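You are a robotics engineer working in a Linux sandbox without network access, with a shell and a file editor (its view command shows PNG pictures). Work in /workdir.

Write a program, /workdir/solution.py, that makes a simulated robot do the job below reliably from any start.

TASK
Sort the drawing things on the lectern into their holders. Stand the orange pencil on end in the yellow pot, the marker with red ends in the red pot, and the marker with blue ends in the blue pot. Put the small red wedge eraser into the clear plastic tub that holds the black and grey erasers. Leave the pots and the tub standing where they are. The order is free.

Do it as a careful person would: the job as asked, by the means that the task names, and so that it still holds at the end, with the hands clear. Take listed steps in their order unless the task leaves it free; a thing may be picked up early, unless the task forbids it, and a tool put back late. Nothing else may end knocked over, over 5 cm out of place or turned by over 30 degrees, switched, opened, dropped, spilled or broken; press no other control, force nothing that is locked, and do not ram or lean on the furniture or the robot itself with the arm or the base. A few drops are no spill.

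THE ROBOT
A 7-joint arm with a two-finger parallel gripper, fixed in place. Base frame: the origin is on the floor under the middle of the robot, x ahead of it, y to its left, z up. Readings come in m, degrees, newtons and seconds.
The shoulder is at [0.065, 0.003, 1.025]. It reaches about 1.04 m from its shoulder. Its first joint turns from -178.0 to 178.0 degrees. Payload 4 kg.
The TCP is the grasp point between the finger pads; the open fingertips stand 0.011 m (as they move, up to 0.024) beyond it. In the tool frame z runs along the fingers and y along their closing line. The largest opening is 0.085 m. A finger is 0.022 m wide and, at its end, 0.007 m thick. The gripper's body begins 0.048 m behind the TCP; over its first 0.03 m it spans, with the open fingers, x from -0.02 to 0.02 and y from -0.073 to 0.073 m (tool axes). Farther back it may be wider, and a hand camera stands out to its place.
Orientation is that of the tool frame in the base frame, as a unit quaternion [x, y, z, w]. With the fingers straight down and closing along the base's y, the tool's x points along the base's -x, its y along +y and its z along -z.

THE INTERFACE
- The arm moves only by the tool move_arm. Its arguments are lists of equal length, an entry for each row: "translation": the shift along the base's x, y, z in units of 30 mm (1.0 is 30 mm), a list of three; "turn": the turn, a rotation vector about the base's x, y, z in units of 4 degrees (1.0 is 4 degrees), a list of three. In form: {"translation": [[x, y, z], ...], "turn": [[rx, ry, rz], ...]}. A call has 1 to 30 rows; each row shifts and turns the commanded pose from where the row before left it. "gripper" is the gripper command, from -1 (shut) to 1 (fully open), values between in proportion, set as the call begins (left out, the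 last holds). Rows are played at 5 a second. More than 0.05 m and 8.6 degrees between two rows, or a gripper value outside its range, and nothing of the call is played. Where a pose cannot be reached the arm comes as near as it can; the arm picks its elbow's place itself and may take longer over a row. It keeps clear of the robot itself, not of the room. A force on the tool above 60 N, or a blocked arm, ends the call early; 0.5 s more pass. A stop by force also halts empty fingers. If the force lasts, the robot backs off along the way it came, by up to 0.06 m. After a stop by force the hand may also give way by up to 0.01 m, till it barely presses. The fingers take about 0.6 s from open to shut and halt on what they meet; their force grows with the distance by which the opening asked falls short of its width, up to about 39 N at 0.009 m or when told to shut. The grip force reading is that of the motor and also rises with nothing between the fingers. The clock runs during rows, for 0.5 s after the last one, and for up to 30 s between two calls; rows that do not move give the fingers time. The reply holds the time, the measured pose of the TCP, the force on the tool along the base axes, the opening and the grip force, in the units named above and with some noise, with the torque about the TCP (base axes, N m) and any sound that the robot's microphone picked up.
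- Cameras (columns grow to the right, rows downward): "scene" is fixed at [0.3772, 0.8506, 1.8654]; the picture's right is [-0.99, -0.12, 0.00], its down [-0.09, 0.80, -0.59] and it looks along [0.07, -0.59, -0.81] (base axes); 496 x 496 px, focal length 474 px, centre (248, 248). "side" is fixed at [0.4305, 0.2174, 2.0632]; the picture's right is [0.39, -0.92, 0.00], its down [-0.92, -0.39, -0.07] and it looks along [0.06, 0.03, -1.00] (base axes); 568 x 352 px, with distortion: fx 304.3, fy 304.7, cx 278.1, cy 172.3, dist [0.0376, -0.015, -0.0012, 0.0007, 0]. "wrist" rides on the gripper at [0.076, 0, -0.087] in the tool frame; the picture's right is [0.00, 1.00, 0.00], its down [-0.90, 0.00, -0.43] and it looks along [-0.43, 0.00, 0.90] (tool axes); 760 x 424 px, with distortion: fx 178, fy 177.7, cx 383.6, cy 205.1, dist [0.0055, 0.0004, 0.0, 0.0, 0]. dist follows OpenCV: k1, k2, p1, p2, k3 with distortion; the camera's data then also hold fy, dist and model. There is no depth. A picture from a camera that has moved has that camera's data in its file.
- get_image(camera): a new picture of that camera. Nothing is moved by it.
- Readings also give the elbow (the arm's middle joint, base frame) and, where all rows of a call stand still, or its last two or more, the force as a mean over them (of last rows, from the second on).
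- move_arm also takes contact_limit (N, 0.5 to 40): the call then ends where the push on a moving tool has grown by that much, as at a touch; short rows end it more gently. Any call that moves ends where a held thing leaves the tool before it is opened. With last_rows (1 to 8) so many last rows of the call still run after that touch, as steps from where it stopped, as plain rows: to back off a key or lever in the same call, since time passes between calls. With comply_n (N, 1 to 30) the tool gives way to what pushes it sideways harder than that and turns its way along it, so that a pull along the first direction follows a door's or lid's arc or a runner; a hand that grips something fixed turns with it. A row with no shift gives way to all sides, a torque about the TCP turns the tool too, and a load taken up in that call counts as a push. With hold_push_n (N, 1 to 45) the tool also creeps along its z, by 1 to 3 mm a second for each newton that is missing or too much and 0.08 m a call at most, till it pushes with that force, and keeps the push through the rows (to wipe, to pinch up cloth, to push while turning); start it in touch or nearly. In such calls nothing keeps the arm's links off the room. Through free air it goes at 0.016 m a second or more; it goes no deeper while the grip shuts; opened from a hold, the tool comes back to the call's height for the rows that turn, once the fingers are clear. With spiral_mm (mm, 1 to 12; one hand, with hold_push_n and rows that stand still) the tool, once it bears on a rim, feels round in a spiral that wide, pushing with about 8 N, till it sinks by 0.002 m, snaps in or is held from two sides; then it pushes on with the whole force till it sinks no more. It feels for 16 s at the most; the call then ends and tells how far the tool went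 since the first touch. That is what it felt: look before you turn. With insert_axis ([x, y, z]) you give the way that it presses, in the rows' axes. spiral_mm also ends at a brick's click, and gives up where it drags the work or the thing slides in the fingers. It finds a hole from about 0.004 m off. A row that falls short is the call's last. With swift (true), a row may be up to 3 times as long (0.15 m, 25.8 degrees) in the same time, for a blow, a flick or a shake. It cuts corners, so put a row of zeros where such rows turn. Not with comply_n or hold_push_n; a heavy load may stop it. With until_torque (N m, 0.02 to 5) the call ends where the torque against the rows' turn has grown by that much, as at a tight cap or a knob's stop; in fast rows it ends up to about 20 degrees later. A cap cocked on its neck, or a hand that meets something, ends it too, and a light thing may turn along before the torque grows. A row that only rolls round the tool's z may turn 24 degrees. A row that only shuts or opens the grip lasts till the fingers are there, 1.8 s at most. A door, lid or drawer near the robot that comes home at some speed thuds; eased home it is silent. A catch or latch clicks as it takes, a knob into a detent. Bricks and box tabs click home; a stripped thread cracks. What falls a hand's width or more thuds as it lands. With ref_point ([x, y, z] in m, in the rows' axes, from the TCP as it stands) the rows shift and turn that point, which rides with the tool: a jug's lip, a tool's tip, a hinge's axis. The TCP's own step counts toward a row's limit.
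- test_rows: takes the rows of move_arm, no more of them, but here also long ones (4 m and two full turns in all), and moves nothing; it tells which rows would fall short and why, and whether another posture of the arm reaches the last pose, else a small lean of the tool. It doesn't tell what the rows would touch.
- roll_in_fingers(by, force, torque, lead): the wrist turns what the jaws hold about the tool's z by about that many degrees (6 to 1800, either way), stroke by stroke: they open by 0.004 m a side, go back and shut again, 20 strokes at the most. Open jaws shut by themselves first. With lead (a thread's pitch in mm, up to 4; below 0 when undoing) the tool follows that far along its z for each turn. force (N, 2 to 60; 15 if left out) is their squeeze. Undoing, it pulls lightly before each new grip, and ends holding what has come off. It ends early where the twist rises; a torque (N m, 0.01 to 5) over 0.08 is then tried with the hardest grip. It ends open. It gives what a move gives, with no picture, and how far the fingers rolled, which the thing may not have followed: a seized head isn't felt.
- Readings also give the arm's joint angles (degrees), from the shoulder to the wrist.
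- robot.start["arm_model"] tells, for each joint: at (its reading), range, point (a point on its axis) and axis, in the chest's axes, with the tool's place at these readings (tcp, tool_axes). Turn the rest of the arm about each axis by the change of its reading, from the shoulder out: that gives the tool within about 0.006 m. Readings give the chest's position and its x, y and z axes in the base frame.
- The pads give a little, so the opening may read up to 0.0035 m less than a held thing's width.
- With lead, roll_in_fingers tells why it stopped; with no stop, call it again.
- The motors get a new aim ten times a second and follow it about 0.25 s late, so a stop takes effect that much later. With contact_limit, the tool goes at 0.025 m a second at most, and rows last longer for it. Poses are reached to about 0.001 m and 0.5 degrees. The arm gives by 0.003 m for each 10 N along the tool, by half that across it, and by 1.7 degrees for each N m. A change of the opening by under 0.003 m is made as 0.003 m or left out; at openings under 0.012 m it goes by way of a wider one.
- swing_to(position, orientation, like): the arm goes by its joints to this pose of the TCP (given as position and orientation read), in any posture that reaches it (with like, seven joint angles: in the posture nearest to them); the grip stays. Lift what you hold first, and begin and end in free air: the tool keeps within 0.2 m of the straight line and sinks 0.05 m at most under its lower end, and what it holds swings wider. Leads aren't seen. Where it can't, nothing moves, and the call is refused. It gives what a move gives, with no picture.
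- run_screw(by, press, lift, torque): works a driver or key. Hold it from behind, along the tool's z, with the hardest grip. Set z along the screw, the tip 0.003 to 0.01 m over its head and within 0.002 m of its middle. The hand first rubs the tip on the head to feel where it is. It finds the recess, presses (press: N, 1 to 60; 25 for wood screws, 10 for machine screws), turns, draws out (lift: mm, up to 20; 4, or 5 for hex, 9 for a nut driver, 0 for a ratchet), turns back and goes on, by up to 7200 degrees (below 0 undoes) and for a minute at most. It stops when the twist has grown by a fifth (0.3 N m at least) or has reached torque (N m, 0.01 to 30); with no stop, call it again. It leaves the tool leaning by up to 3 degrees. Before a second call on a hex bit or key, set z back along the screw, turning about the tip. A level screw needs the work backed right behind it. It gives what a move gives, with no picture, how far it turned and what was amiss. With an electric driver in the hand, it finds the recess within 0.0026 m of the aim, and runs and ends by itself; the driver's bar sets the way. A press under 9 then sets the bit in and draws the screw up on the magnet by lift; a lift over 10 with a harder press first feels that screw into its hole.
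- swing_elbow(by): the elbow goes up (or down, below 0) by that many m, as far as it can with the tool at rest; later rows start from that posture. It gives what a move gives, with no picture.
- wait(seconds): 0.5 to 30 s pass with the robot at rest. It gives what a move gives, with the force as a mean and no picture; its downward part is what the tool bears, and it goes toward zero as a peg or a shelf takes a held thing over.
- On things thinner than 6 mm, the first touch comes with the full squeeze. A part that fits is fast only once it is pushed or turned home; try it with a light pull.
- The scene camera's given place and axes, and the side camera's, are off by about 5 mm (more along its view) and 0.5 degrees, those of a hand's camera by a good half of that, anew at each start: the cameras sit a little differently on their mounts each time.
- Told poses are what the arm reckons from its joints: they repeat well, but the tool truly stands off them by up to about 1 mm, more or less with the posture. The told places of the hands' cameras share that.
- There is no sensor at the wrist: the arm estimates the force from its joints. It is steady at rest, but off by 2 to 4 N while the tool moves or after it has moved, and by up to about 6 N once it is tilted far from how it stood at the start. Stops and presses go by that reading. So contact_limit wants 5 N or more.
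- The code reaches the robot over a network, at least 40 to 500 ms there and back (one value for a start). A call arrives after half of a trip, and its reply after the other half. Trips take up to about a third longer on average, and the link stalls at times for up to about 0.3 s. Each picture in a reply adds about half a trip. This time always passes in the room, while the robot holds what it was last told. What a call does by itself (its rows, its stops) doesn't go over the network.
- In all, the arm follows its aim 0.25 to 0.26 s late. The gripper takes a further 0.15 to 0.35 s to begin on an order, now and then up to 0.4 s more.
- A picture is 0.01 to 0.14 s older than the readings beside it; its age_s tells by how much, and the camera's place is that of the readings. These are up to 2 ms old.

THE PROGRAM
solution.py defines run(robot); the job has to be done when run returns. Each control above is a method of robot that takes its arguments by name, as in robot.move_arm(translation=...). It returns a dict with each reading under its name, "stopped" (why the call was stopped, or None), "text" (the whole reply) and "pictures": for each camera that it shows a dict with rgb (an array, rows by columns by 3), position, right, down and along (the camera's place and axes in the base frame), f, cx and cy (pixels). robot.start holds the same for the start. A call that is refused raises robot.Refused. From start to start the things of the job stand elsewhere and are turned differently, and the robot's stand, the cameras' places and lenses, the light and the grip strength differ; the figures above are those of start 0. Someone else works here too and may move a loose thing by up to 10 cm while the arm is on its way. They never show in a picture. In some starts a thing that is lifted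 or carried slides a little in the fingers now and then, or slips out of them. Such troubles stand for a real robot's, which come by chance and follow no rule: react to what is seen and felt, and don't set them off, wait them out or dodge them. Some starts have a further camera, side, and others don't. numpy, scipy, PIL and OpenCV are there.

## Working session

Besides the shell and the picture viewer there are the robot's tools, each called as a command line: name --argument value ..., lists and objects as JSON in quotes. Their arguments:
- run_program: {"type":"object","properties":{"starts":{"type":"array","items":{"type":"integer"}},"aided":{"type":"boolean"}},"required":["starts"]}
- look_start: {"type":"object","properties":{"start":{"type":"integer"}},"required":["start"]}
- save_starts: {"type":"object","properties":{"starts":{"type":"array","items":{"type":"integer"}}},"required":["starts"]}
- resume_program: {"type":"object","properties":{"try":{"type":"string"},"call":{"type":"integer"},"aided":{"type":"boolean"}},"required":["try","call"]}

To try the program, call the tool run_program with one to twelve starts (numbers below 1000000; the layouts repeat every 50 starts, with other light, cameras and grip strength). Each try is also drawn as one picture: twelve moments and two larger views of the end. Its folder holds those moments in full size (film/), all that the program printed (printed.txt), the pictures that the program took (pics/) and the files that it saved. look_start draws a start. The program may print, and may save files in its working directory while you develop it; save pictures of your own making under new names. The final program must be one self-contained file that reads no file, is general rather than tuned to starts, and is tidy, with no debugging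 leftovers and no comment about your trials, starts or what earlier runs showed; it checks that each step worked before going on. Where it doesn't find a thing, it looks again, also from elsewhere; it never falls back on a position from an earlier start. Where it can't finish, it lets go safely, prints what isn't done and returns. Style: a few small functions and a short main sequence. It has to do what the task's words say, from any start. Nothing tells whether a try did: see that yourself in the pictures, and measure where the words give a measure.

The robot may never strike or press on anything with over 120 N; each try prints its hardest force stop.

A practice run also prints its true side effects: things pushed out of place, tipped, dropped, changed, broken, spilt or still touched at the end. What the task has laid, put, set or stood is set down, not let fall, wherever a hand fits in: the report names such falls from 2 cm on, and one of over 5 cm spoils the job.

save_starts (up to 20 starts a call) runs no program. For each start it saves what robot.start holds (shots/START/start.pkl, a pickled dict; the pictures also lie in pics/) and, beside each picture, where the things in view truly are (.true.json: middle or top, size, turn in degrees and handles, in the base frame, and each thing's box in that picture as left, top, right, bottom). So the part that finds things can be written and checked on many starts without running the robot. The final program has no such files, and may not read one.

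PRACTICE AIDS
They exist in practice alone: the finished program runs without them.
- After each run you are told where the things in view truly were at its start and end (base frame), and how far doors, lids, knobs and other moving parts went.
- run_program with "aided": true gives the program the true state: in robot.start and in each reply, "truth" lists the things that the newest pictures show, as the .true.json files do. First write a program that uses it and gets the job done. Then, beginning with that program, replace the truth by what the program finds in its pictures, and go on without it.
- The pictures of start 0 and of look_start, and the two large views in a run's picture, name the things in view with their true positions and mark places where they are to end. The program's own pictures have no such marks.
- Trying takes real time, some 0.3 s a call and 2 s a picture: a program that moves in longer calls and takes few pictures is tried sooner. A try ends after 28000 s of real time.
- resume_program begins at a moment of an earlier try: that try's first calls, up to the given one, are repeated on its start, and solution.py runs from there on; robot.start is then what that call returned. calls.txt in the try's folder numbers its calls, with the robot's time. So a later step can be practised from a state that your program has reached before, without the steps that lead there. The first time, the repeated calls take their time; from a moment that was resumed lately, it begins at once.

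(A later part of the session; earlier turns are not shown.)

View /workdir/dev/t.png

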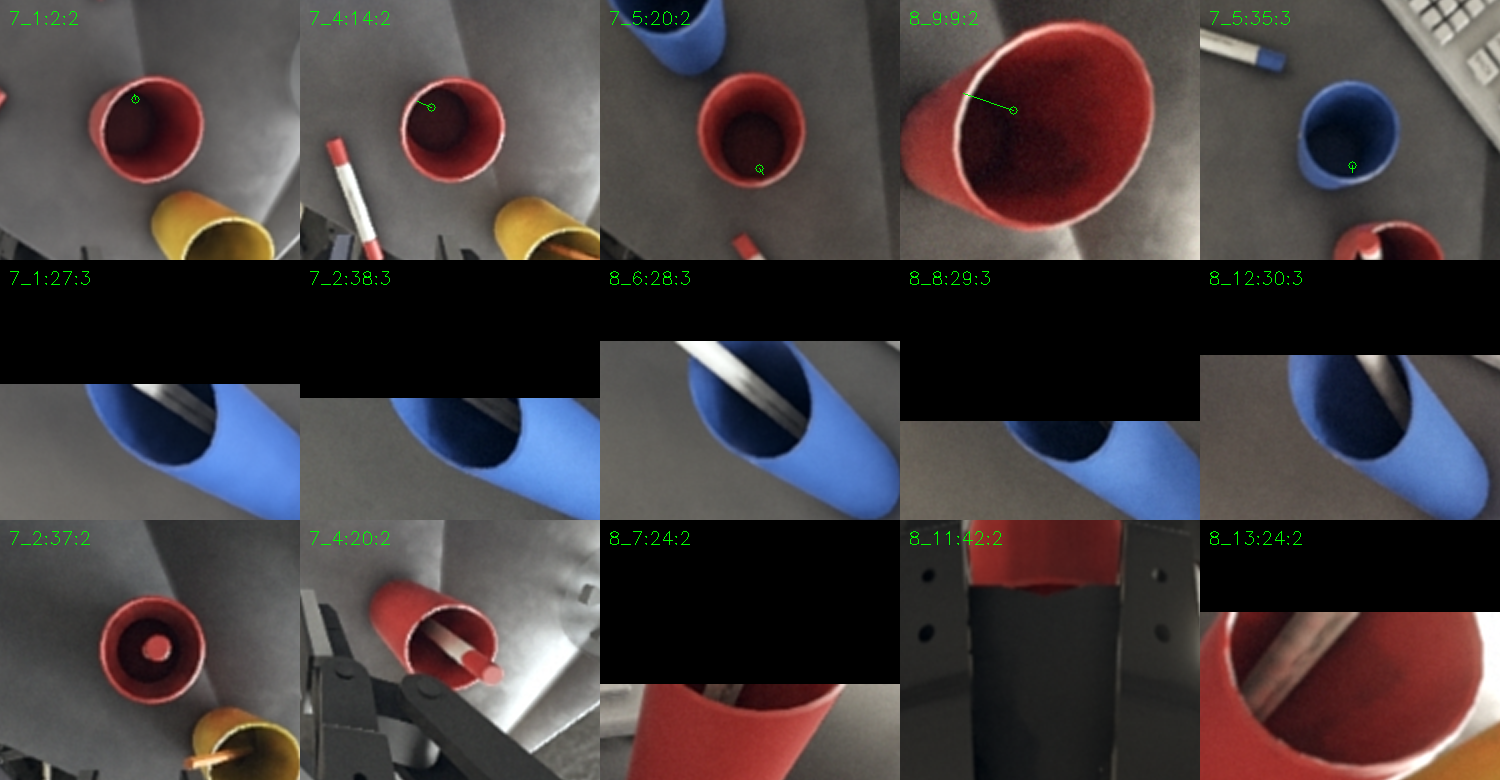

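```bash
cd /workdir; cat dev/mk.sh; wc -l dev/p*.py; cat dev/p0_head.py dev/p1_see.py
```

```text
cd /workdir; cat dev/p0_head.py dev/p1_see.py dev/p2_plan.py dev/p3_act.py > dev/sol.py
if [ "$1" = clean ]; then cp dev/sol.py solution.py; else cat dev/sol.py dev/p4_debug.py > solution.py; fi
python -c "import solution"
   34 dev/p0_head.py
  363 dev/p1_see.py
  267 dev/p2_old.py
  315 dev/p2_plan.py
  330 dev/p3_act.py
   51 dev/p4_debug.py
 1360 total
"""Sort the drawing things on the lectern into their holders.

Things are found by fitting their shapes to coloured patches in the pictures. Grips and
ways are chosen with a model of the hand and the arm. A stick is gripped aslant near one
end, turned upright and lowered onto its pot's floor. Units: metres and radians.
"""
from collections import Counter, namedtuple
from contextlib import suppress
from itertools import combinations, islice, product

import cv2
import numpy as np
from numpy.linalg import norm
from scipy.optimize import least_squares
from scipy.spatial.transform import Rotation

UP = np.array([0.0, 0.0, 1.0])
# Hue from, hue to (degrees) and least saturation.
COLOURS = {"red": (-25, 12, 0.3), "orange": (12, 30, 0.27), "yellow": (28, 70, 0.3), "blue": (200, 245, 0.22)}

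# bands: the stretches along the thing that have its colour, from its middle towards its foot.
Item = namedtuple("Item", "name colour holder length radius bands")
PENCIL = Item("pencil", "orange", "yellow", 0.174, 0.0037, ((-0.087, 0.065),))
ERASER = Item("eraser", "red", "tub", 0.022, 0.0055, ())
RED_MARKER = Item("red marker", "red", "red", 0.144, 0.0075, ((-0.072, -0.045), (0.045, 0.072)))
BLUE_MARKER = RED_MARKER._replace(name="blue marker", colour="blue", holder="blue")
ITEMS = (PENCIL, ERASER, RED_MARKER, BLUE_MARKER)

Holder = namedtuple("Holder", "foot_radius rim_radius height floor")
POT = Holder(0.038, 0.039, 0.100, 0.006)
TUB = Holder(0.066, 0.080, 0.069, 0.004)
POTS = ("yellow", "red", "blue")
HOLDERS = {"tub": TUB, **dict.fromkeys(POTS, POT)}


# ---------------------------------------------------------------- shapes

def unit(v):
    return v / np.maximum(norm(v, axis=-1, keepdims=True), 1e-9)


def heading(angle):
    return np.stack([np.cos(angle), np.sin(angle), np.zeros_like(angle)], axis=-1)


def circle(centre, radius, count=24):
    return centre + radius * heading(np.arange(count) * 2 * np.pi / count)


def pot_shape(foot):
    """A shape is a list of convex parts, each given by points on it."""
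    return [np.vstack([circle(foot, POT.foot_radius), circle(foot + POT.height * UP, POT.rim_radius)])]


def item_shape(item, lie):
    """The coloured parts of a thing. A lie is its middle followed by its direction."""
    middle, along = lie[:3], unit(lie[3:])
    across = unit(np.cross(along, UP + [1e-3, 2e-3, 0]))
    frame = np.array([across, np.cross(across, along), along])
    if item is ERASER:
        corners = circle(np.zeros(3), 0.0105, 3)[:, [0, 2, 1]] @ frame
        top = np.vstack([circle(middle + corner, 0.003, 8) for corner in corners])
        return [np.vstack([top - item.radius * UP, top + item.radius * UP])]
    ring = middle + circle(np.zeros(3), item.radius, 16) @ frame
    return [np.vstack([ring + a * along, ring + b * along]) for a, b in item.bands]


def ends(item, lie):
    """The top end and the foot of a thing."""
    return lie[:3] + np.outer([-0.5, 0.5], item.length * unit(lie[3:]))


def body(item, lie):
    """Points round the whole of a thing."""
    return (ends(item, lie)[:, None] + item.radius * np.vstack([np.eye(3), -np.eye(3)])).reshape(-1, 3)


def hand_shape(opening):
    """Fingers, linkages and palm in the tool frame, as far as they hide the wrist camera's view."""
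    inner = opening / 2 + 0.004
    boxes = [((-0.015, 0.015), (-0.04, 0.04), (-0.07, -0.046))]
    for side in (-1, 1):
        boxes.append(((-0.012, 0.012), (side * inner, side * (inner + 0.011)), (-0.02, 0.024)))
        boxes.append(((-0.02, 0.02), (side * inner, side * (inner + 0.04)), (-0.07, -0.018)))
    return [np.array(list(product(*box))) for box in boxes]


# ---------------------------------------------------------------- pictures

Patch = namedtuple("Patch", "middle outline edge")


class Shot:
    """One picture with its camera. `free` marks the pixels clear of the hand, `bare` those clear of the pots too."""

    def __init__(self, picture, hand=()):
        self.origin = np.array(picture["position"])
        self.axes = np.array([picture[key] for key in ("right", "down", "along")])
        self.focal = np.array([picture["f"], picture.get("fy", picture["f"])])
        self.centre = np.array([picture["cx"], picture["cy"]]) - 0.5
        self.k1, self.k2 = picture.get("dist", (0, 0))[:2]
        rgb = cv2.GaussianBlur(np.float32(picture["rgb"]) / 255, (0, 0), 0.6)
        cast = np.median((rgb + 0.01) / (rgb.mean(2, keepdims=True) + 0.01), axis=(0, 1))
        self.rgb = rgb / cast
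        hue, self.saturation, value = cv2.split(cv2.cvtColor(self.rgb, cv2.COLOR_RGB2HSV))
        self.hue, chroma = (hue + 60) % 360 - 60, self.saturation * value
        self.vivid = chroma > np.maximum(0.04, 0.45 * cv2.dilate(chroma, np.ones((5, 5))))
        self.free = self.bare = ~self.cover(hand)

    def bulge(self, flat):
        square = np.minimum((flat ** 2).sum(-1, keepdims=True), 9)
        return 1 + self.k1 * square + self.k2 * square ** 2

    def pixels(self, points):
        local = (points - self.origin) @ self.axes.T
        flat = local[..., :2] / np.maximum(local[..., 2:], 0.01)
        return flat * self.bulge(flat) * self.focal + self.centre

    def ray(self, pixel):
        flat = (pixel - self.centre) / self.focal
        return unit(np.append(flat / self.bulge(flat), 1) @ self.axes)

    def at_height(self, pixel, z):
        ray = self.ray(pixel)
        return self.origin + ray * (z - self.origin[2]) / min(ray[2], -1e-3)

    def at(self, mask, points):
        u, v = np.moveaxis(np.int32(np.round(self.pixels(points))), -1, 0)
        return np.pad(mask, 1)[np.clip(v + 1, 0, mask.shape[0] + 1), np.clip(u + 1, 0, mask.shape[1] + 1)]

    def hulls(self, shape):
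        spots = [self.pixels(part) for part in shape]
        return [s[cv2.convexHull(np.float32(s), returnPoints=False)[:, 0]] for s in spots]

    def fill(self, outlines):
        mask = np.zeros(self.hue.shape, np.uint8)
        for outline in outlines:
            cv2.fillPoly(mask, [np.int32(np.round(outline))], 1)
        return mask > 0

    def cover(self, shape, grow=0):
        mask = np.uint8(self.fill(self.hulls(shape)))
        return cv2.dilate(mask, np.ones((2 * grow + 1,) * 2)) > 0

    def coloured(self, colour):
        low, high, saturation = COLOURS[colour]
        return self.vivid & (self.hue > low) & (self.hue < high) & (self.saturation > saturation)

    def patches(self, colour, free):
        """The largest patches of a colour. `edge` leaves out where a patch may go on unseen."""
        mask = np.uint8(self.coloured(colour) & free)
        inner = cv2.erode(np.uint8(free), np.ones((5, 5)), borderValue=0) > 0
        outlines = [o[:, 0] for o in cv2.findContours(mask, cv2.RETR_EXTERNAL, cv2.CHAIN_APPROX_NONE)[0]]
        outlines.sort(key=cv2.contourArea, reverse=True)
        found = [Patch(o.mean(0), o, o[inner[o[:, 1], o[:, 0]]]) for o in outlines[:20]]
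        return [patch for patch in found if len(patch.edge) >= 8]


def outside(points, hull):
    """How far each point lies outside a convex outline (below 0: inside)."""
    normals = unit(np.roll(hull, -1, 0) - hull) @ [[0, -1], [1, 0]]
    return (points @ normals.T - (hull * normals).sum(1)).max(1)


def fit(shape, guess, views, ties):
    """Fit shape(x) to the patches of views [(shot, free, patches)], keeping ties(x) small.

    Returns x and the worst overlap, from 0 to 1, of the shape with a view's patches.
    """
    edges = [np.vstack([patch.edge for patch in patches]) for _, _, patches in views]
    edges = [edge[::1 + len(edge) // 400] for edge in edges]

    def misfit(y, tolerance):
        x, swell, parts = y[:-1], y[-1], shape(y[:-1])
        terms = [np.ravel(ties(x)), [swell / 0.3]]
        for (shot, _, _), edge in zip(views, edges):
            gap = np.min([outside(edge, hull) for hull in shot.hulls(parts)], axis=0) + 0.45 + swell
            terms.append(np.sign(gap) * tolerance * np.sqrt(np.log1p((gap / tolerance) ** 2) * 100 / len(gap)))
        return np.concatenate(terms)

    y = np.append(guess, 0.0)
    for tolerance in (8.0, 1.0):
        y = least_squares(misfit, y, args=(tolerance,), x_scale="jac", max_nfev=25, ftol=1e-4).x
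    return y[:-1], min(overlap(shape(y[:-1]), *view) for view in views)


def overlap(shape, shot, free, patches):
    """Common area over joint area. At least half of the shape has to be in view."""
    hulls = shot.hulls(shape)
    seen = np.argwhere(shot.fill([patch.outline for patch in patches]))[:, ::-1]
    sample = seen[::1 + len(seen) // 2000]
    common = len(seen) * np.mean(np.min([outside(sample, hull) for hull in hulls], axis=0) < 0)
    whole = sum(cv2.contourArea(np.float32(hull)) for hull in hulls)
    drawn = shot.fill(hulls)
    in_view = min(whole * (drawn & free).sum() / max(drawn.sum(), 1), (drawn & free).sum())
    return common / max(in_view + len(seen) - common, whole / 2)


def best(fits, least):
    """The x of the fit with the best overlap, or None if none has `least`."""
    x, score = max(fits, key=lambda f: f[1], default=(None, 0))
    return x if score >= least else None


# ---------------------------------------------------------------- finding things

def in_reach(point):
    return norm(point[:2]) < 1.1


def meet(origins, rays):
    """The point nearest to all these rays."""
    across = [np.eye(3) - np.outer(ray, ray) for ray in rays]
    return np.linalg.lstsq(sum(across), sum(a @ o for a, o in zip(across, origins)), rcond=None)[0]


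def gauge_pots(shot):
    """The feet of the pots by colour, their distance judged from their size alone."""
    feet = {}
    for colour in POTS:
        fits = []
        for patch in shot.patches(colour, shot.free)[:3]:
            distance = 0.095 * shot.focal[0] / np.sqrt(cv2.contourArea(patch.outline) + 1)
            guess = shot.origin + distance * shot.ray(patch.middle) - POT.height / 2 * UP
            if in_reach(guess) and shot.coloured(colour)[shot.fill([patch.outline])].mean() > 0.7:
                fits.append(fit(pot_shape, guess, [(shot, shot.free, [patch])], lambda x: []))
        feet[colour] = best(fits, 0.85)
    return {colour: foot for colour, foot in feet.items() if foot is not None}


def find_table(shots):
    """A spot on the top amid the pots, from where they appear in different pictures."""
    spots, half = [], POT.height / 2 * UP
    for (a, feet_a), (b, feet_b) in combinations([(shot.origin, gauge_pots(shot)) for shot in shots], 2):
        for colour in feet_a.keys() & feet_b.keys():
            rays = unit(np.array([feet_a[colour] - a, feet_b[colour] - b]) + half)
            if norm(feet_a[colour] - feet_b[colour]) < 0.04 and rays[0] @ rays[1] < 0.95:
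                spots.append(meet([a, b], rays) - half)
    return np.median(spots, axis=0) if spots else None


def find_pot(shot, colour, table):
    fits = []
    for patch in shot.patches(colour, shot.free)[:3]:
        guess = shot.at_height(patch.middle, table + POT.height / 2) - POT.height / 2 * UP
        if in_reach(guess) and len(patch.edge) > 50:
            fits.append(fit(pot_shape, guess, [(shot, shot.free, [patch])], lambda x: (x[2] - table) / 1e-4))
    return best(fits, 0.78)


def fit_flat(item, guess, view):
    def ties(lie):
        return np.array([lie[2] - guess[2], lie[5] / 10, norm(lie[3:]) - 1]) / 1e-4
    return fit(lambda lie: item_shape(item, lie), guess, [view], ties)


def find_marker(item, shot, free, table):
    """Two caps, the right way apart, with a pale barrel between them."""
    fits = []
    for caps in combinations(shot.patches(item.colour, free), 2):
        a, b = (shot.at_height(cap.middle, table + item.radius) for cap in caps)
        if abs(norm(b - a) - 0.115) < 0.025 and in_reach(a):
            u, v = np.int32(np.round(np.linspace(caps[0].middle, caps[1].middle, 21))).T
            if np.median(shot.rgb[v, u].min(1)[6:15]) > 0.8 * shot.rgb[v, u].max(1)[[0, -1]].mean():
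                fits.append(fit_flat(item, np.append((a + b) / 2, unit(b - a)), (shot, free, caps)))
    return best(fits, 0.5)


def find_eraser(shot, free, table):
    fits = []
    for patch in shot.patches(ERASER.colour, free):
        spots = np.array([shot.at_height(pixel, table + ERASER.radius) for pixel in patch.outline[::2]])
        if 0.012 < np.ptp(spots, axis=0).max() < 0.05 and in_reach(spots[0]):
            guesses = [np.append(spots.mean(0), heading(angle)) for angle in np.radians([0, 40, 80])]
            fits += [fit_flat(ERASER, guess, (shot, free, [patch])) for guess in guesses]
    return best(fits, 0.68)


def streaks(shot):
    """The long, thin orange patches: for each its two tips, and whether they are seen to end there."""
    inner = cv2.erode(np.uint8(shot.bare), np.ones((17, 17)), borderValue=0)
    for patch in shot.patches(PENCIL.colour, shot.bare):
        _, spread, (along, _) = np.linalg.svd(patch.outline - patch.middle, full_matrices=False)
        reach = patch.outline @ along
        tips = np.array([patch.outline[abs(reach - end) < 1.5].mean(0) for end in (reach.min(), reach.max())])
        if 5 * spread[1] < spread[0] and np.ptp(reach) > 25:
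            yield tips, inner[tuple(np.int32(tips).T[::-1])]


def find_pencil(shot, table, tub):
    """The pencil either lies flat, or rests its point in the tub and leans on the rim."""
    def misfit(lie, tips, sure, leaning):
        marks = np.array(PENCIL.bands[0]) + (0 if leaning else 0.011)
        gaps, (u, v) = shot.pixels(lie[:3] + np.outer(marks, lie[3:])) - tips, unit(tips[1] - tips[0])
        short = gaps @ [u, v] * [1, -1]
        top, point = ends(PENCIL, lie) - np.append(tub[:2], table + PENCIL.radius)
        rests = [point[2] / 0.002, top[2] / 0.002]
        if leaning:
            at_rim = point + (top - point) * (TUB.height - point[2]) / max(top[2] - point[2], 0.01)
            rests[1:] = (norm(at_rim[:2]) - TUB.rim_radius) / 0.004, (norm(point[:2]) - TUB.foot_radius) / 0.008
        return np.r_[gaps @ [v, -u], np.where(sure, short, np.maximum(short, 0)) / 3, rests, (norm(lie[3:]) - 1) / 0.001]

    fits = []
    for (tips, sure), order, leaning in product(streaks(shot), (1, -1), (True, False)):
        tips, sure = tips[::order], sure[::order]
        high, low = shot.at_height(tips[0], table + 0.075 * leaning), shot.at_height(tips[1], table + 0.01)
        in_tub = norm((low - tub)[:2]) < TUB.rim_radius
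        if 0.07 < norm(low - high) < 0.2 and in_reach(low) and leaning == in_tub and sure.any():
            guess = np.append((low + high) / 2, unit(low - high))
            result = least_squares(misfit, guess, args=(tips, sure, leaning), loss="soft_l1", x_scale="jac", max_nfev=50)
            fits.append((result.x, leaning - result.cost))
    return best(fits, -4)


def find_tub(shot, table, last):
    """The tub has no colour: look for the edges of its rim and floor, as two rings one above the other."""
    step, scores = 0.001, []
    span = 0.085 + min(shot.origin[2] - table, 0.4)
    offsets = np.meshgrid(*[np.arange(-span, span, step)] * 2)
    grid = np.append(shot.origin[:2], table) + np.stack([*offsets, 0 * offsets[0]], axis=-1)
    x, y = np.meshgrid(*[np.arange(-85, 86) * step] * 2)
    for radius, height in ((TUB.rim_radius, TUB.height), (TUB.foot_radius, TUB.floor)):
        where = np.float32(shot.pixels(grid + height * UP))
        grey = cv2.GaussianBlur(cv2.remap(np.log(shot.rgb.mean(2) + 0.05), where, None, cv2.INTER_LINEAR), (0, 0), 1)
        valid = cv2.erode(cv2.remap(np.float32(shot.free), where, None, cv2.INTER_NEAREST), np.ones((7, 7)))
        slope = cv2.Scharr(grey, -1, 1, 0) / 32 + 1j * cv2.Scharr(grey, -1, 0, 1) / 32
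        edges = np.complex64(valid * slope ** 2 / (abs(slope) ** 2 + 0.012 ** 2))
        ring = np.exp(-((np.hypot(x, y) - radius) / 0.0015) ** 2)
        ring = np.complex64(ring * np.exp(2j * np.arctan2(y, x)) / ring.sum())
        scores.append(sum(cv2.matchTemplate(part(edges), part(ring), cv2.TM_CCORR) for part in (np.real, np.imag)))
    feet, score = grid[85:-85, 85:-85].reshape(-1, 3), np.minimum(*scores).ravel()
    if last is not None:
        score += 0.07 * (norm(feet - last, axis=1) < 0.12) + 0.1 * (norm(feet - last, axis=1) < 0.015)
    return best([(feet[score.argmax()], score.max())], 0.48)


def resting(item, foot):
    """The ways that a stick can stand in a pot: against the rim, or free and upright."""
    room = POT.rim_radius - 0.003 - item.radius
    leaning = product([*circle(0, room, 18), *circle(0, room / 2, 8), np.zeros(3)], circle(0, room, 60))
    upright = [(spot, spot) for ring in range(10) for spot in circle(0, room * ring / 9, 6 * ring + 1)]
    low, high = np.swapaxes([*leaning, *upright], 0, 1)
    along = unit(low - high + (POT.floor - POT.height) * UP)
    return np.hstack([foot + low + POT.floor * UP - item.length / 2 * along, along])


def find_standing(item, shot, foot, last):
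    """Try the ways that a stick can lean in its pot, for one with the right colours along its upper half."""
    lies = resting(item, foot)
    marks = np.append(np.linspace(0.004 - item.length / 2, -0.005, 24), -0.012 - item.length / 2)
    spots = lies[:, None, :3] + marks[:, None] * lies[:, None, 3:]
    across = unit(np.cross(lies[:, None, 3:], shot.origin - spots))
    spots += item.radius * np.cross(across, lies[:, None, 3:])
    depth = foot[2] + POT.height - spots[..., 2]
    at_rim = spots + (shot.origin - spots) * (depth / (shot.origin - spots)[..., 2])[..., None]
    free = shot.at(shot.free, spots) & (marks > -item.length / 2)
    in_mouth = norm((at_rim - foot)[..., :2], axis=-1) < POT.rim_radius - 0.007
    coloured, in_view = shot.coloured(item.colour), free & (in_mouth | (depth < 0))
    if item is PENCIL:
        signs = [(shot.at(coloured, spots), in_view & part) for part in (in_mouth, depth < 0)]
        signs += [(~shot.at(coloured, spots + aside * across), in_view) for aside in (-0.011, 0.011)]
    else:
        barrel, white = marks - item.bands[0][1], shot.rgb.min(2)
        pale = (shot.saturation < 0.42) & (white > 1.5 * np.median(white[shot.cover(pot_shape(foot))]))
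        signs = [(shot.at(coloured, spots), in_view & (barrel < 0)),
                 (shot.at(pale, spots), in_view & (barrel > 0.002) & (barrel < 0.02))]
    scores = np.min([(right & counts).sum(1) / np.maximum(counts.sum(1), 4) for right, counts in signs], axis=0)
    goes_on = shot.at(coloured, spots[:, -1]) & (item is PENCIL or ~in_mouth[:, -1])
    change = 0 if last is None else norm(lies[:, 3:] - last[3:], axis=1)
    return lies[np.argmax(scores - 0.3 * goes_on - 0.2 * change)] if scores.max() >= 0.75 else None


def find_held(item, shot, pose, held):
    """How a stick lies in the tool frame now: it may have slid or swivelled between the pads."""
    def moved(x):
        swivel = Rotation.from_rotvec([0, x[3], 0])
        return np.r_[PAD + swivel.apply(held[:3] - PAD + x[0] * held[3:] + [0, x[1], x[2]]), swivel.apply(held[3:])]

    def shape(x):
        return [to_base(pose, part) for part in item_shape(item._replace(radius=item.radius + x[4]), moved(x))]

    slab = np.vstack([body(item, moved([slide, side, 0, swivel])) for slide, side, swivel
                      in product((-0.03, 0.04), (-0.004, 0.004), (-0.6, 0, 0.6))])
    shaded = np.array(list(product((0,), (-0.03, 0.03), (-0.012, 0.034))))
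    free = shot.bare & shot.cover([to_base(pose, slab)]) & ~shot.cover([to_base(pose, shaded)] * (item is PENCIL))
    patches = shot.patches(item.colour, free)[:2]
    if not patches:
        return held
    doubts = (0.01, 0.003, 0.006, 0.005, 0.0005)
    x = best([fit(shape, np.zeros(5), [(shot, free, patches)], lambda x: x / doubts)], 0.5)
    return held if x is None else moved(x * [1, 0, 0, 1, 0])


def stands_there(shot, colour, foot, hidden):
    """Whether a pot's colour fills the part of the picture where it is expected."""
    expected = shot.cover(pot_shape(foot)) & shot.free & ~shot.cover(hidden, 4)
    return expected.sum() < 500 or shot.coloured(colour)[expected].mean() > 0.6
```

```bash
cd /workdir; cat dev/p2_plan.py
```

```text
# ---------------------------------------------------------------- poses and ways

# A pose is x, y, z of the TCP, the tool's lean (a level rotation vector) and its twist about the vertical.
DOWN = np.diag([-1.0, 1.0, -1.0])
PAD = np.array([0, 0, 0.008])
CAMERA = np.array([0.076, 0, -0.087])
FINGER_BALLS = 4

# One choice of how to take a thing or to set it down. `held` is the thing's lie in the tool frame.
Choice = namedtuple("Choice", "cost stops opening held style")
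# A way leads over `poses`, the last of which are its choice's stops, and ends with the arm at `joints`.
Way = namedtuple("Way", "cost poses joints choice")


def hand_balls(opening):
    """The hand as balls (x, y, z, radius in the tool frame): fingers first, then linkages, cameras and wrist."""
    side = opening / 2
    linkage = ((side + 0.014, -0.028, 0.018), (0.8 * side + 0.025, -0.05, 0.022), (0.048, -0.075, 0.021))
    return np.array(
        [(0, s * (side + 0.003), z, 0.012) for s in (-1, 1) for z in (0.012, -0.008)]
        + [(0, s * y, z, r) for s in (-1, 1) for y, z, r in linkage]
        + [(0, 0, -0.07, 0.028), (-0.042, 0, -0.106, 0.026), (0.08, 0, -0.104, 0.023)]
        + [(0.058, y, -0.158, 0.026) for y in (-0.028, 0.028)]
        + [(0, 0, z, 0.043) for z in (-0.12, -0.16, -0.2, -0.24)] + [(0, 0, -0.31, 0.07)])


def fingertips(opening):
    return np.array(list(product((-0.011, 0.011), (-opening / 2 - 0.005, opening / 2 + 0.005), (0.024,))))


def rotations(poses):
    turns = poses.reshape(-1, 6)[:, 3:]
    whole = Rotation.from_rotvec(turns * [1, 1, 0]) * Rotation.from_rotvec(turns * UP)
    return (whole.as_matrix() @ DOWN).reshape(poses.shape[:-1] + (3, 3))


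def as_pose(position, rotation):
    lean = unit(np.cross(-UP, rotation[:, 2])) * np.arccos(np.clip(-rotation[2, 2], -1, 1))
    rest = Rotation.from_rotvec(-lean).as_matrix() @ rotation @ DOWN
    return np.r_[position, lean[:2], np.arctan2(rest[1, 0], rest[0, 0])]


def to_base(poses, points):
    return poses[..., None, :3] + points @ np.swapaxes(rotations(poses), -1, -2)


def shifted(pose, shift):
    return pose + np.r_[shift, 0, 0, 0]


def turned(vector, axis, degrees):
    return Rotation.from_rotvec(axis * np.radians(degrees)).apply(vector)


def unwound(poses):
    """The same poses, with no twist of over half a turn from one to the next."""
    poses = np.array(poses)
    poses[..., 5] = np.unwrap(poses[..., 5], axis=-1)
    return poses


def between(poses, counts):
    """Poses along the legs, `counts` to each leg, after the first pose."""
    legs = [np.linspace(poses[..., i, :], poses[..., i + 1, :], n + 1, axis=-2)[..., 1:, :] for i, n in enumerate(counts)]
    return np.concatenate(legs, axis=-2)


def frame(along, towards):
    towards = unit(towards - along * (towards @ along))
    return np.column_stack([along, np.cross(towards, along), towards])


def holding(point, along, towards, held_point, held_along):
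    """The pose that brings a held thing's point to `point` and its direction to `along`,
    with the fingers coming at it the way of `towards`."""
    rotation = frame(along, towards) @ frame(held_along, np.cross(held_along, [0, 1, 0])).T
    return as_pose(point - rotation @ held_point, rotation)


class ArmModel:
    """Predicts the joints along many ways at once: the arm moves them as little as it can."""

    def __init__(self, start):
        model, chest = start["arm_model"], np.array(start["chest position"])
        self.zero, self.limits = np.radians(model["at"]), np.radians(model["range"]).T
        self.axes, self.points = unit(np.array(model["axis"])), model["point"] + chest
        self.tcp, self.tool = model["tcp"] + chest, np.transpose(model["tool_axes"])
        self.shoulder = np.append(self.points[0, :2], self.points[1, 2])
        self.stretch = norm(self.points[3] - self.points[1]) + norm(self.points[5] - self.points[3])
        self.hand_length = norm(self.tcp - self.points[5])

    def forward(self, joints):
        rotation, shift, axes, points = np.tile(np.eye(3), (len(joints), 1, 1)), 0, [], []
        for axis, point, angle in zip(self.axes, self.points, (joints - self.zero).T):
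            axes.append(rotation @ axis)
            points.append(rotation @ point + shift)
            rotation = rotation @ Rotation.from_rotvec(np.outer(angle, axis)).as_matrix()
            shift = points[-1] - rotation @ point
        return rotation @ self.tcp + shift, rotation @ self.tool, np.stack(axes, 1), np.stack(points, 1)

    def step(self, joints, position, rotation):
        """One step towards the pose. Returns the joints, and the miss and elbow height before it."""
        at, tool, axes, points = self.forward(joints)
        miss = np.hstack([position - at, 0.3 * Rotation.from_matrix(rotation @ np.swapaxes(tool, 1, 2)).as_rotvec()])
        effect = np.concatenate([np.cross(axes, at[:, None] - points), 0.3 * axes], axis=2)
        for _ in range(2):
            change = (effect @ np.linalg.solve(np.swapaxes(effect, 1, 2) @ effect + 1e-4 * np.eye(6), miss[..., None]))[..., 0]
            stuck = ((joints <= self.limits[0]) & (change < 0)) | ((joints >= self.limits[1]) & (change > 0))
            effect = effect * ~stuck[..., None]
        return np.clip(joints + np.clip(change, -0.4, 0.4), *self.limits), norm(miss, axis=1), points[:, 3, 2]

    def track(self, joints, paths):
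        joints, trace, tools = np.tile(joints, (len(paths), 1)), [], rotations(paths)
        for i in range(paths.shape[1]):
            for _ in range(3):
                joints, miss, elbow = self.step(joints, paths[:, i, :3], tools[:, i])
            trace.append((joints, miss, elbow))
        return [np.stack(column, 1) for column in zip(*trace)]

    def to_shoulder(self, poses):
        return self.shoulder - poses[..., :3] + self.hand_length * rotations(poses)[..., 2]

    def spare_reach(self, poses):
        return self.stretch - norm(self.to_shoulder(poses), axis=-1)

    def drawn_in(self, pose):
        """The pose, moved level towards the robot where it would stretch the arm."""
        x, y, z = self.to_shoulder(pose)
        excess = np.hypot(x, y) - np.sqrt(max((self.stretch - 0.012) ** 2 - z ** 2, 0))
        return shifted(pose, max(excess, 0) * unit(np.array([x, y, 0])))


class World:
    """What is known: the top, the holders' feet, how the things lie, which are put away, and what has failed."""

    def __init__(self, middle):
        self.middle, self.table = middle, middle[2]
        self.feet, self.lies, self.lifted, self.done, self.tried = {}, {}, set(), set(), Counter()

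    def clearance(self, poses, balls, item):
        """The least gap, at each pose, between the balls and all but `item`. Fingers and load may touch the top."""
        spots, radii = to_base(poses, balls[..., :3]), balls[..., 3]
        height, index = spots[..., 2] - self.table, np.arange(balls.shape[-2])

        def from_holder(name, top):
            holder = HOLDERS[name]
            radial = norm(spots[..., :2] - self.feet[name][:2], axis=-1) - np.interp(height, (0, holder.height), holder[:2])
            return np.hypot(radial, np.maximum(height - top, 0))

        gaps = [np.where((index >= FINGER_BALLS) & (index < len(hand_balls(0))), height, 1.0)]
        gaps += [from_holder(name, HOLDERS[name].height) for name in self.feet]
        for other in self.lies.keys() - {item}:
            middle, along = np.split(self.lies[other], 2)
            reach = np.clip((spots - middle) @ along, -other.length / 2, other.length / 2)
            gaps.append(norm(spots - middle - reach[..., None] * along, axis=-1) - other.radius)
            if other in self.done and other is not ERASER:
                # Its lean is in doubt, so the room above its pot is better left alone.
                gaps += [gaps[-1] - 0.008, np.maximum(from_holder(other.holder, other.length), radii + 0.01)]
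        return (np.min(gaps, axis=0) - radii).min(-1)

    def hidden(self, poses, points):
        """Whether a pot stands between the wrist camera, at any of the poses, and any of the points."""
        eyes = to_base(np.array(poses), CAMERA[None])
        at_rim = points + (eyes - points) * ((self.table + POT.height - points[:, 2]) / (eyes - points)[..., 2])[..., None]
        sights = np.linspace(np.broadcast_to(points, at_rim.shape), at_rim, 4)[..., None, :2]
        feet = np.reshape([self.feet[name][:2] for name in POTS if name in self.feet], (-1, 2))
        return (norm(sights - feet, axis=-1) < POT.rim_radius + 0.012).any()


def loaded(choice, item):
    """The balls of the hand and of the thing in it."""
    return np.vstack([hand_balls(choice.opening), np.c_[np.linspace(*ends(item, choice.held), 8), np.full(8, item.radius)]])


def shortfall(value, wanted):
    return np.maximum(1 - value / wanted, 0) ** 2


def ways(model, world, start, joints, choices, item=None, carrying=False):
    """Clear and reachable ways from `start`, the better first.

    A way rises, crosses over and then runs straight through the stops of one of the choices.
    """
    stops = unwound([choice.stops for choice in choices])
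    balls = np.array([loaded(c, item) if carrying else hand_balls(c.opening) for c in choices])[:, None]
    legs = [3] * (stops.shape[1] - 1)
    gaps = world.clearance(between(np.hstack([stops[:, :1], stops]), [1] + legs), balls, item).min(1)
    spare = model.spare_reach(stops[:, -2:]).min(1)
    costs = [choice.cost for choice in choices] + 4 * shortfall(gaps, 0.025) + shortfall(spare, 0.04)
    order = [i for i in np.argsort(costs) if gaps[i] > 0.001 and spare[i] > 0.004]
    for first in range(0, min(len(order), 120), 20):
        crossings = [(i, poses) for i in order[first:first + 20] for poses in over(model, world, start, stops[i])]
        index, poses = (np.array(column) for column in zip(*crossings))
        paths = between(poses, [3, 16, 3] + legs)
        trace, miss, elbow = model.track(joints, paths)
        gap = world.clearance(paths[:, 1:22], balls[index], item).min(1)
        least = np.minimum(world.clearance(start, balls[index], item)[:, 0] - 0.001, 0.006)
        lowest = (to_base(paths[:, 2:19], balls[index, ..., :3])[..., 2] - balls[index, ..., 3]).min((1, 2)) - world.table
        room = np.minimum(trace - model.limits[0], model.limits[1] - trace)
        total = (costs[index] + 3 * shortfall(gap, 0.035) + 20 * np.maximum(POT.height + 0.01 - lowest, 0)
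                 + 0.5 * shortfall(room.min((1, 2)), 0.2) + 4 * shortfall(room.min((1, 2)), 0.04)
                 + 0.5 * shortfall(room[:, 21:].min((1, 2)), 0.25) + 0.3 * shortfall(abs(trace[..., 1]).min(1), 0.15)
                 + 2 * shortfall(trace[..., 5].min(1), 0.35)
                 + 0.03 * abs(np.diff(trace, axis=1)).sum((1, 2)) + 0.5 * norm(np.diff(poses[..., :3], axis=1), axis=2).sum(1))
        good = (miss.max(1) < 0.004) & (gap > least) & (elbow.min(1) > world.table + 0.22)
        taken = set()
        for k in np.argsort(total):
            if good[k] and index[k] not in taken:
                taken.add(index[k])
                yield Way(total[k], poses[k], trace[k, -1], choices[index[k]])


def over(model, world, start, stops):
    """Variants of the crossing: how high, and which way round."""
    for level, winding in product((0, 0.15, 0.2, 0.25, 0.3), (0, 1)):
        poses = unwound([start, start, stops[0], *stops])
        poses[2:, 5] -= winding * 2 * np.pi * np.sign(poses[2, 5] - start[5])
        for i in (1, 2):
            if poses[i, 2] < world.table + level:
                poses[i, 2] = world.table + level
                poses[i] = model.drawn_in(poses[i])
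        yield poses


def beside(model, pose, by):
    """The pose moved along the fingers' closing line, to the side nearer to the robot."""
    side = unit(rotations(pose)[:, 1] * [1, 1, 0])
    return model.drawn_in(shifted(pose, side * by * np.sign(side @ model.to_shoulder(pose) + 1e-9)))


def grip_styles(item, lie):
    """Styles to grip: which way along the thing, how far behind its middle, and the hand's slant, roll and skew."""
    if item is ERASER:
        return product(range(0, 360, 60), (0.0,), (105, 90, 80, 70, 60), (0,), (0, -20, 20))
    if lie[5] < -0.15:
        return product((0,), (0.045, 0.035, 0.025), (45, 55, 65, 75), (0, -10, 10, -20, 20, -30, 30), (0,))
    backs = item.length / 2 - np.array([0.02, 0.032])
    return product((0, 180), backs, (40, 50, 60, 70, 85), (0, -7, 7), (0, -15, 15, -30, 30))


def grip(model, world, item, style):
    """The choice to take a thing in this style. Its stops: a look from higher up, the hover and the grip."""
    (way_round, back, slant, roll, skew), lie = style, world.lies[item]
    spot = lie[:3] - back * turned(lie[3:], UP, way_round)
    along = turned(lie[3:], UP, way_round + skew)
    towards = turned(frame(along, -UP)[:, 2], along, roll)
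    held_along = turned(UP, np.array([0, 1, 0]), slant)
    opening = 0.038 if item is ERASER else 2 * item.radius + 0.021 + abs(skew) * 0.0004
    pose = holding(spot, along, towards, PAD, held_along)
    lift = max(world.table + 0.0015 - to_base(pose, fingertips(opening))[:, 2].min(), 0)
    pose = shifted(pose, lift * UP)
    held = np.r_[(spot + back * along - pose[:3]) @ rotations(pose), held_along]
    hover = model.drawn_in(shifted(pose, -0.06 * unit(towards + (0.5 * held_along[2] - 1.3 * along[2]) * along)))
    look = model.drawn_in(shifted(hover, max(world.table + 0.15 - hover[2], 0.02) * UP))
    cost = abs(slant - (90 if item is ERASER else 50)) / 50 + abs(roll) / (10 if lift else 60) + abs(skew) / 20
    cost += 2 * world.hidden([look, hover], ends(item, lie))
    if skew:
        swung = np.c_[np.linspace(*ends(item, held), 8), np.full(8, item.radius)]
        cost += 10 * shortfall(world.clearance(pose, np.vstack([hand_balls(0), swung]), item), 0.005)
    return Choice(cost + world.tried[item, style], [look, hover, pose], opening, held, style)


def setting_styles(item):
    """Styles to set down: where the fingers head, and how the thing leans above the holder and in it."""
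    leans = ((0, 0), (-15, -15), (15, 15)) if item is ERASER else ((7, 7), (-7, -7), (-30, -7))
    return product(range(0, 360, 15), leans)


def setting(model, world, item, held, style):
    """The choice to set a held thing down in this style. Its stops: a look from beside, above the holder, and in it."""
    holder, foot = HOLDERS[item.holder], world.feet[item.holder]
    towards, leans = heading(np.radians(style[0])), np.radians(style[1])
    spots = foot + np.outer([holder.height + 0.033, holder.floor], UP)
    if item is ERASER:
        above, down = (holding(spot + item.radius * UP, np.cos(lean) * towards + np.sin(lean) * UP, -UP, held[:3], held[3:])
                       for spot, lean in zip(spots, leans))
        look, cost, opening = beside(model, shifted(above, 0.03 * UP), 0.02), 2 * abs(leans[1]), 0.029
    else:
        look, above, down = (holding(spot, -np.cos(lean) * UP - np.sin(lean) * towards, towards, ends(item, held)[1], held[3:])
                             for spot, lean in zip(spots[[0, 0, 1]], (np.arccos(held[5]) - 0.5, *leans)))
        look = beside(model, np.r_[foot[:2], look[2] + 0.01, look[3:]], 0.07)
        top = foot + 0.06 * np.sign(leans[1]) * towards
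        waiting = [norm((lie[:3] - top)[:2]) for other, lie in world.lies.items() if other not in world.done | {item}]
        cost = 1.2 * max(0.12 - leans[0], 0) + 3 * max(norm(down[3:5]) - 1.1, 0) + 5 * shortfall(np.array(waiting), 0.16).sum()
        opening = 2 * item.radius + 0.014
    return Choice(cost + world.tried[item, style], [look, model.drawn_in(above), down], opening, held, style)


def set_ways(model, world, start, joints, item, held):
    choices = [setting(model, world, item, held, style) for style in setting_styles(item)]
    return ways(model, world, start, joints, choices, item, carrying=True)


def pick_ways(model, world, start, joints, item):
    """Ways to a grip from which the holder can be reached as well, the better first."""
    found, choices = [], [grip(model, world, item, style) for style in grip_styles(item, world.lies[item])]
    for way in islice(ways(model, world, start, joints, choices, item), 24):
        if len(found) >= 4 or (found and way.cost > min(found)[0] - 0.5):
            break
        joints_up = model.track(way.joints, way.poses[None, -2:-1])[0][0, -1]
        for onward in islice(set_ways(model, world, way.poses[-2], joints_up, item, way.choice.held), 1):
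            found.append((way.cost + onward.cost, len(found), way))
    return [way for _, _, way in sorted(found)]


def lookout(model, world, spot):
    """A pose from which the wrist camera looks down on a spot, and a good posture for it."""
    x, y = (spot - model.shoulder)[:2]
    azimuth, distance = np.arctan2(y, x), np.clip(np.hypot(x, y), 0.4, 0.8)
    position = model.shoulder * [1, 1, 0] + (0.13 + 0.58 * distance) * heading(azimuth) + (world.table + 0.28) * UP
    along = np.cos(distance - 0.35) * heading(azimuth) + np.sin(distance - 0.35) * UP
    pose = holding(position, along, -UP, np.zeros(3), np.array([1.0, 0, 0]))
    return pose, model.track(np.r_[azimuth, np.radians([16, 0, 56, 0, 98, 0])], np.tile(pose, (1, 3, 1)))[0][0, -1]
```

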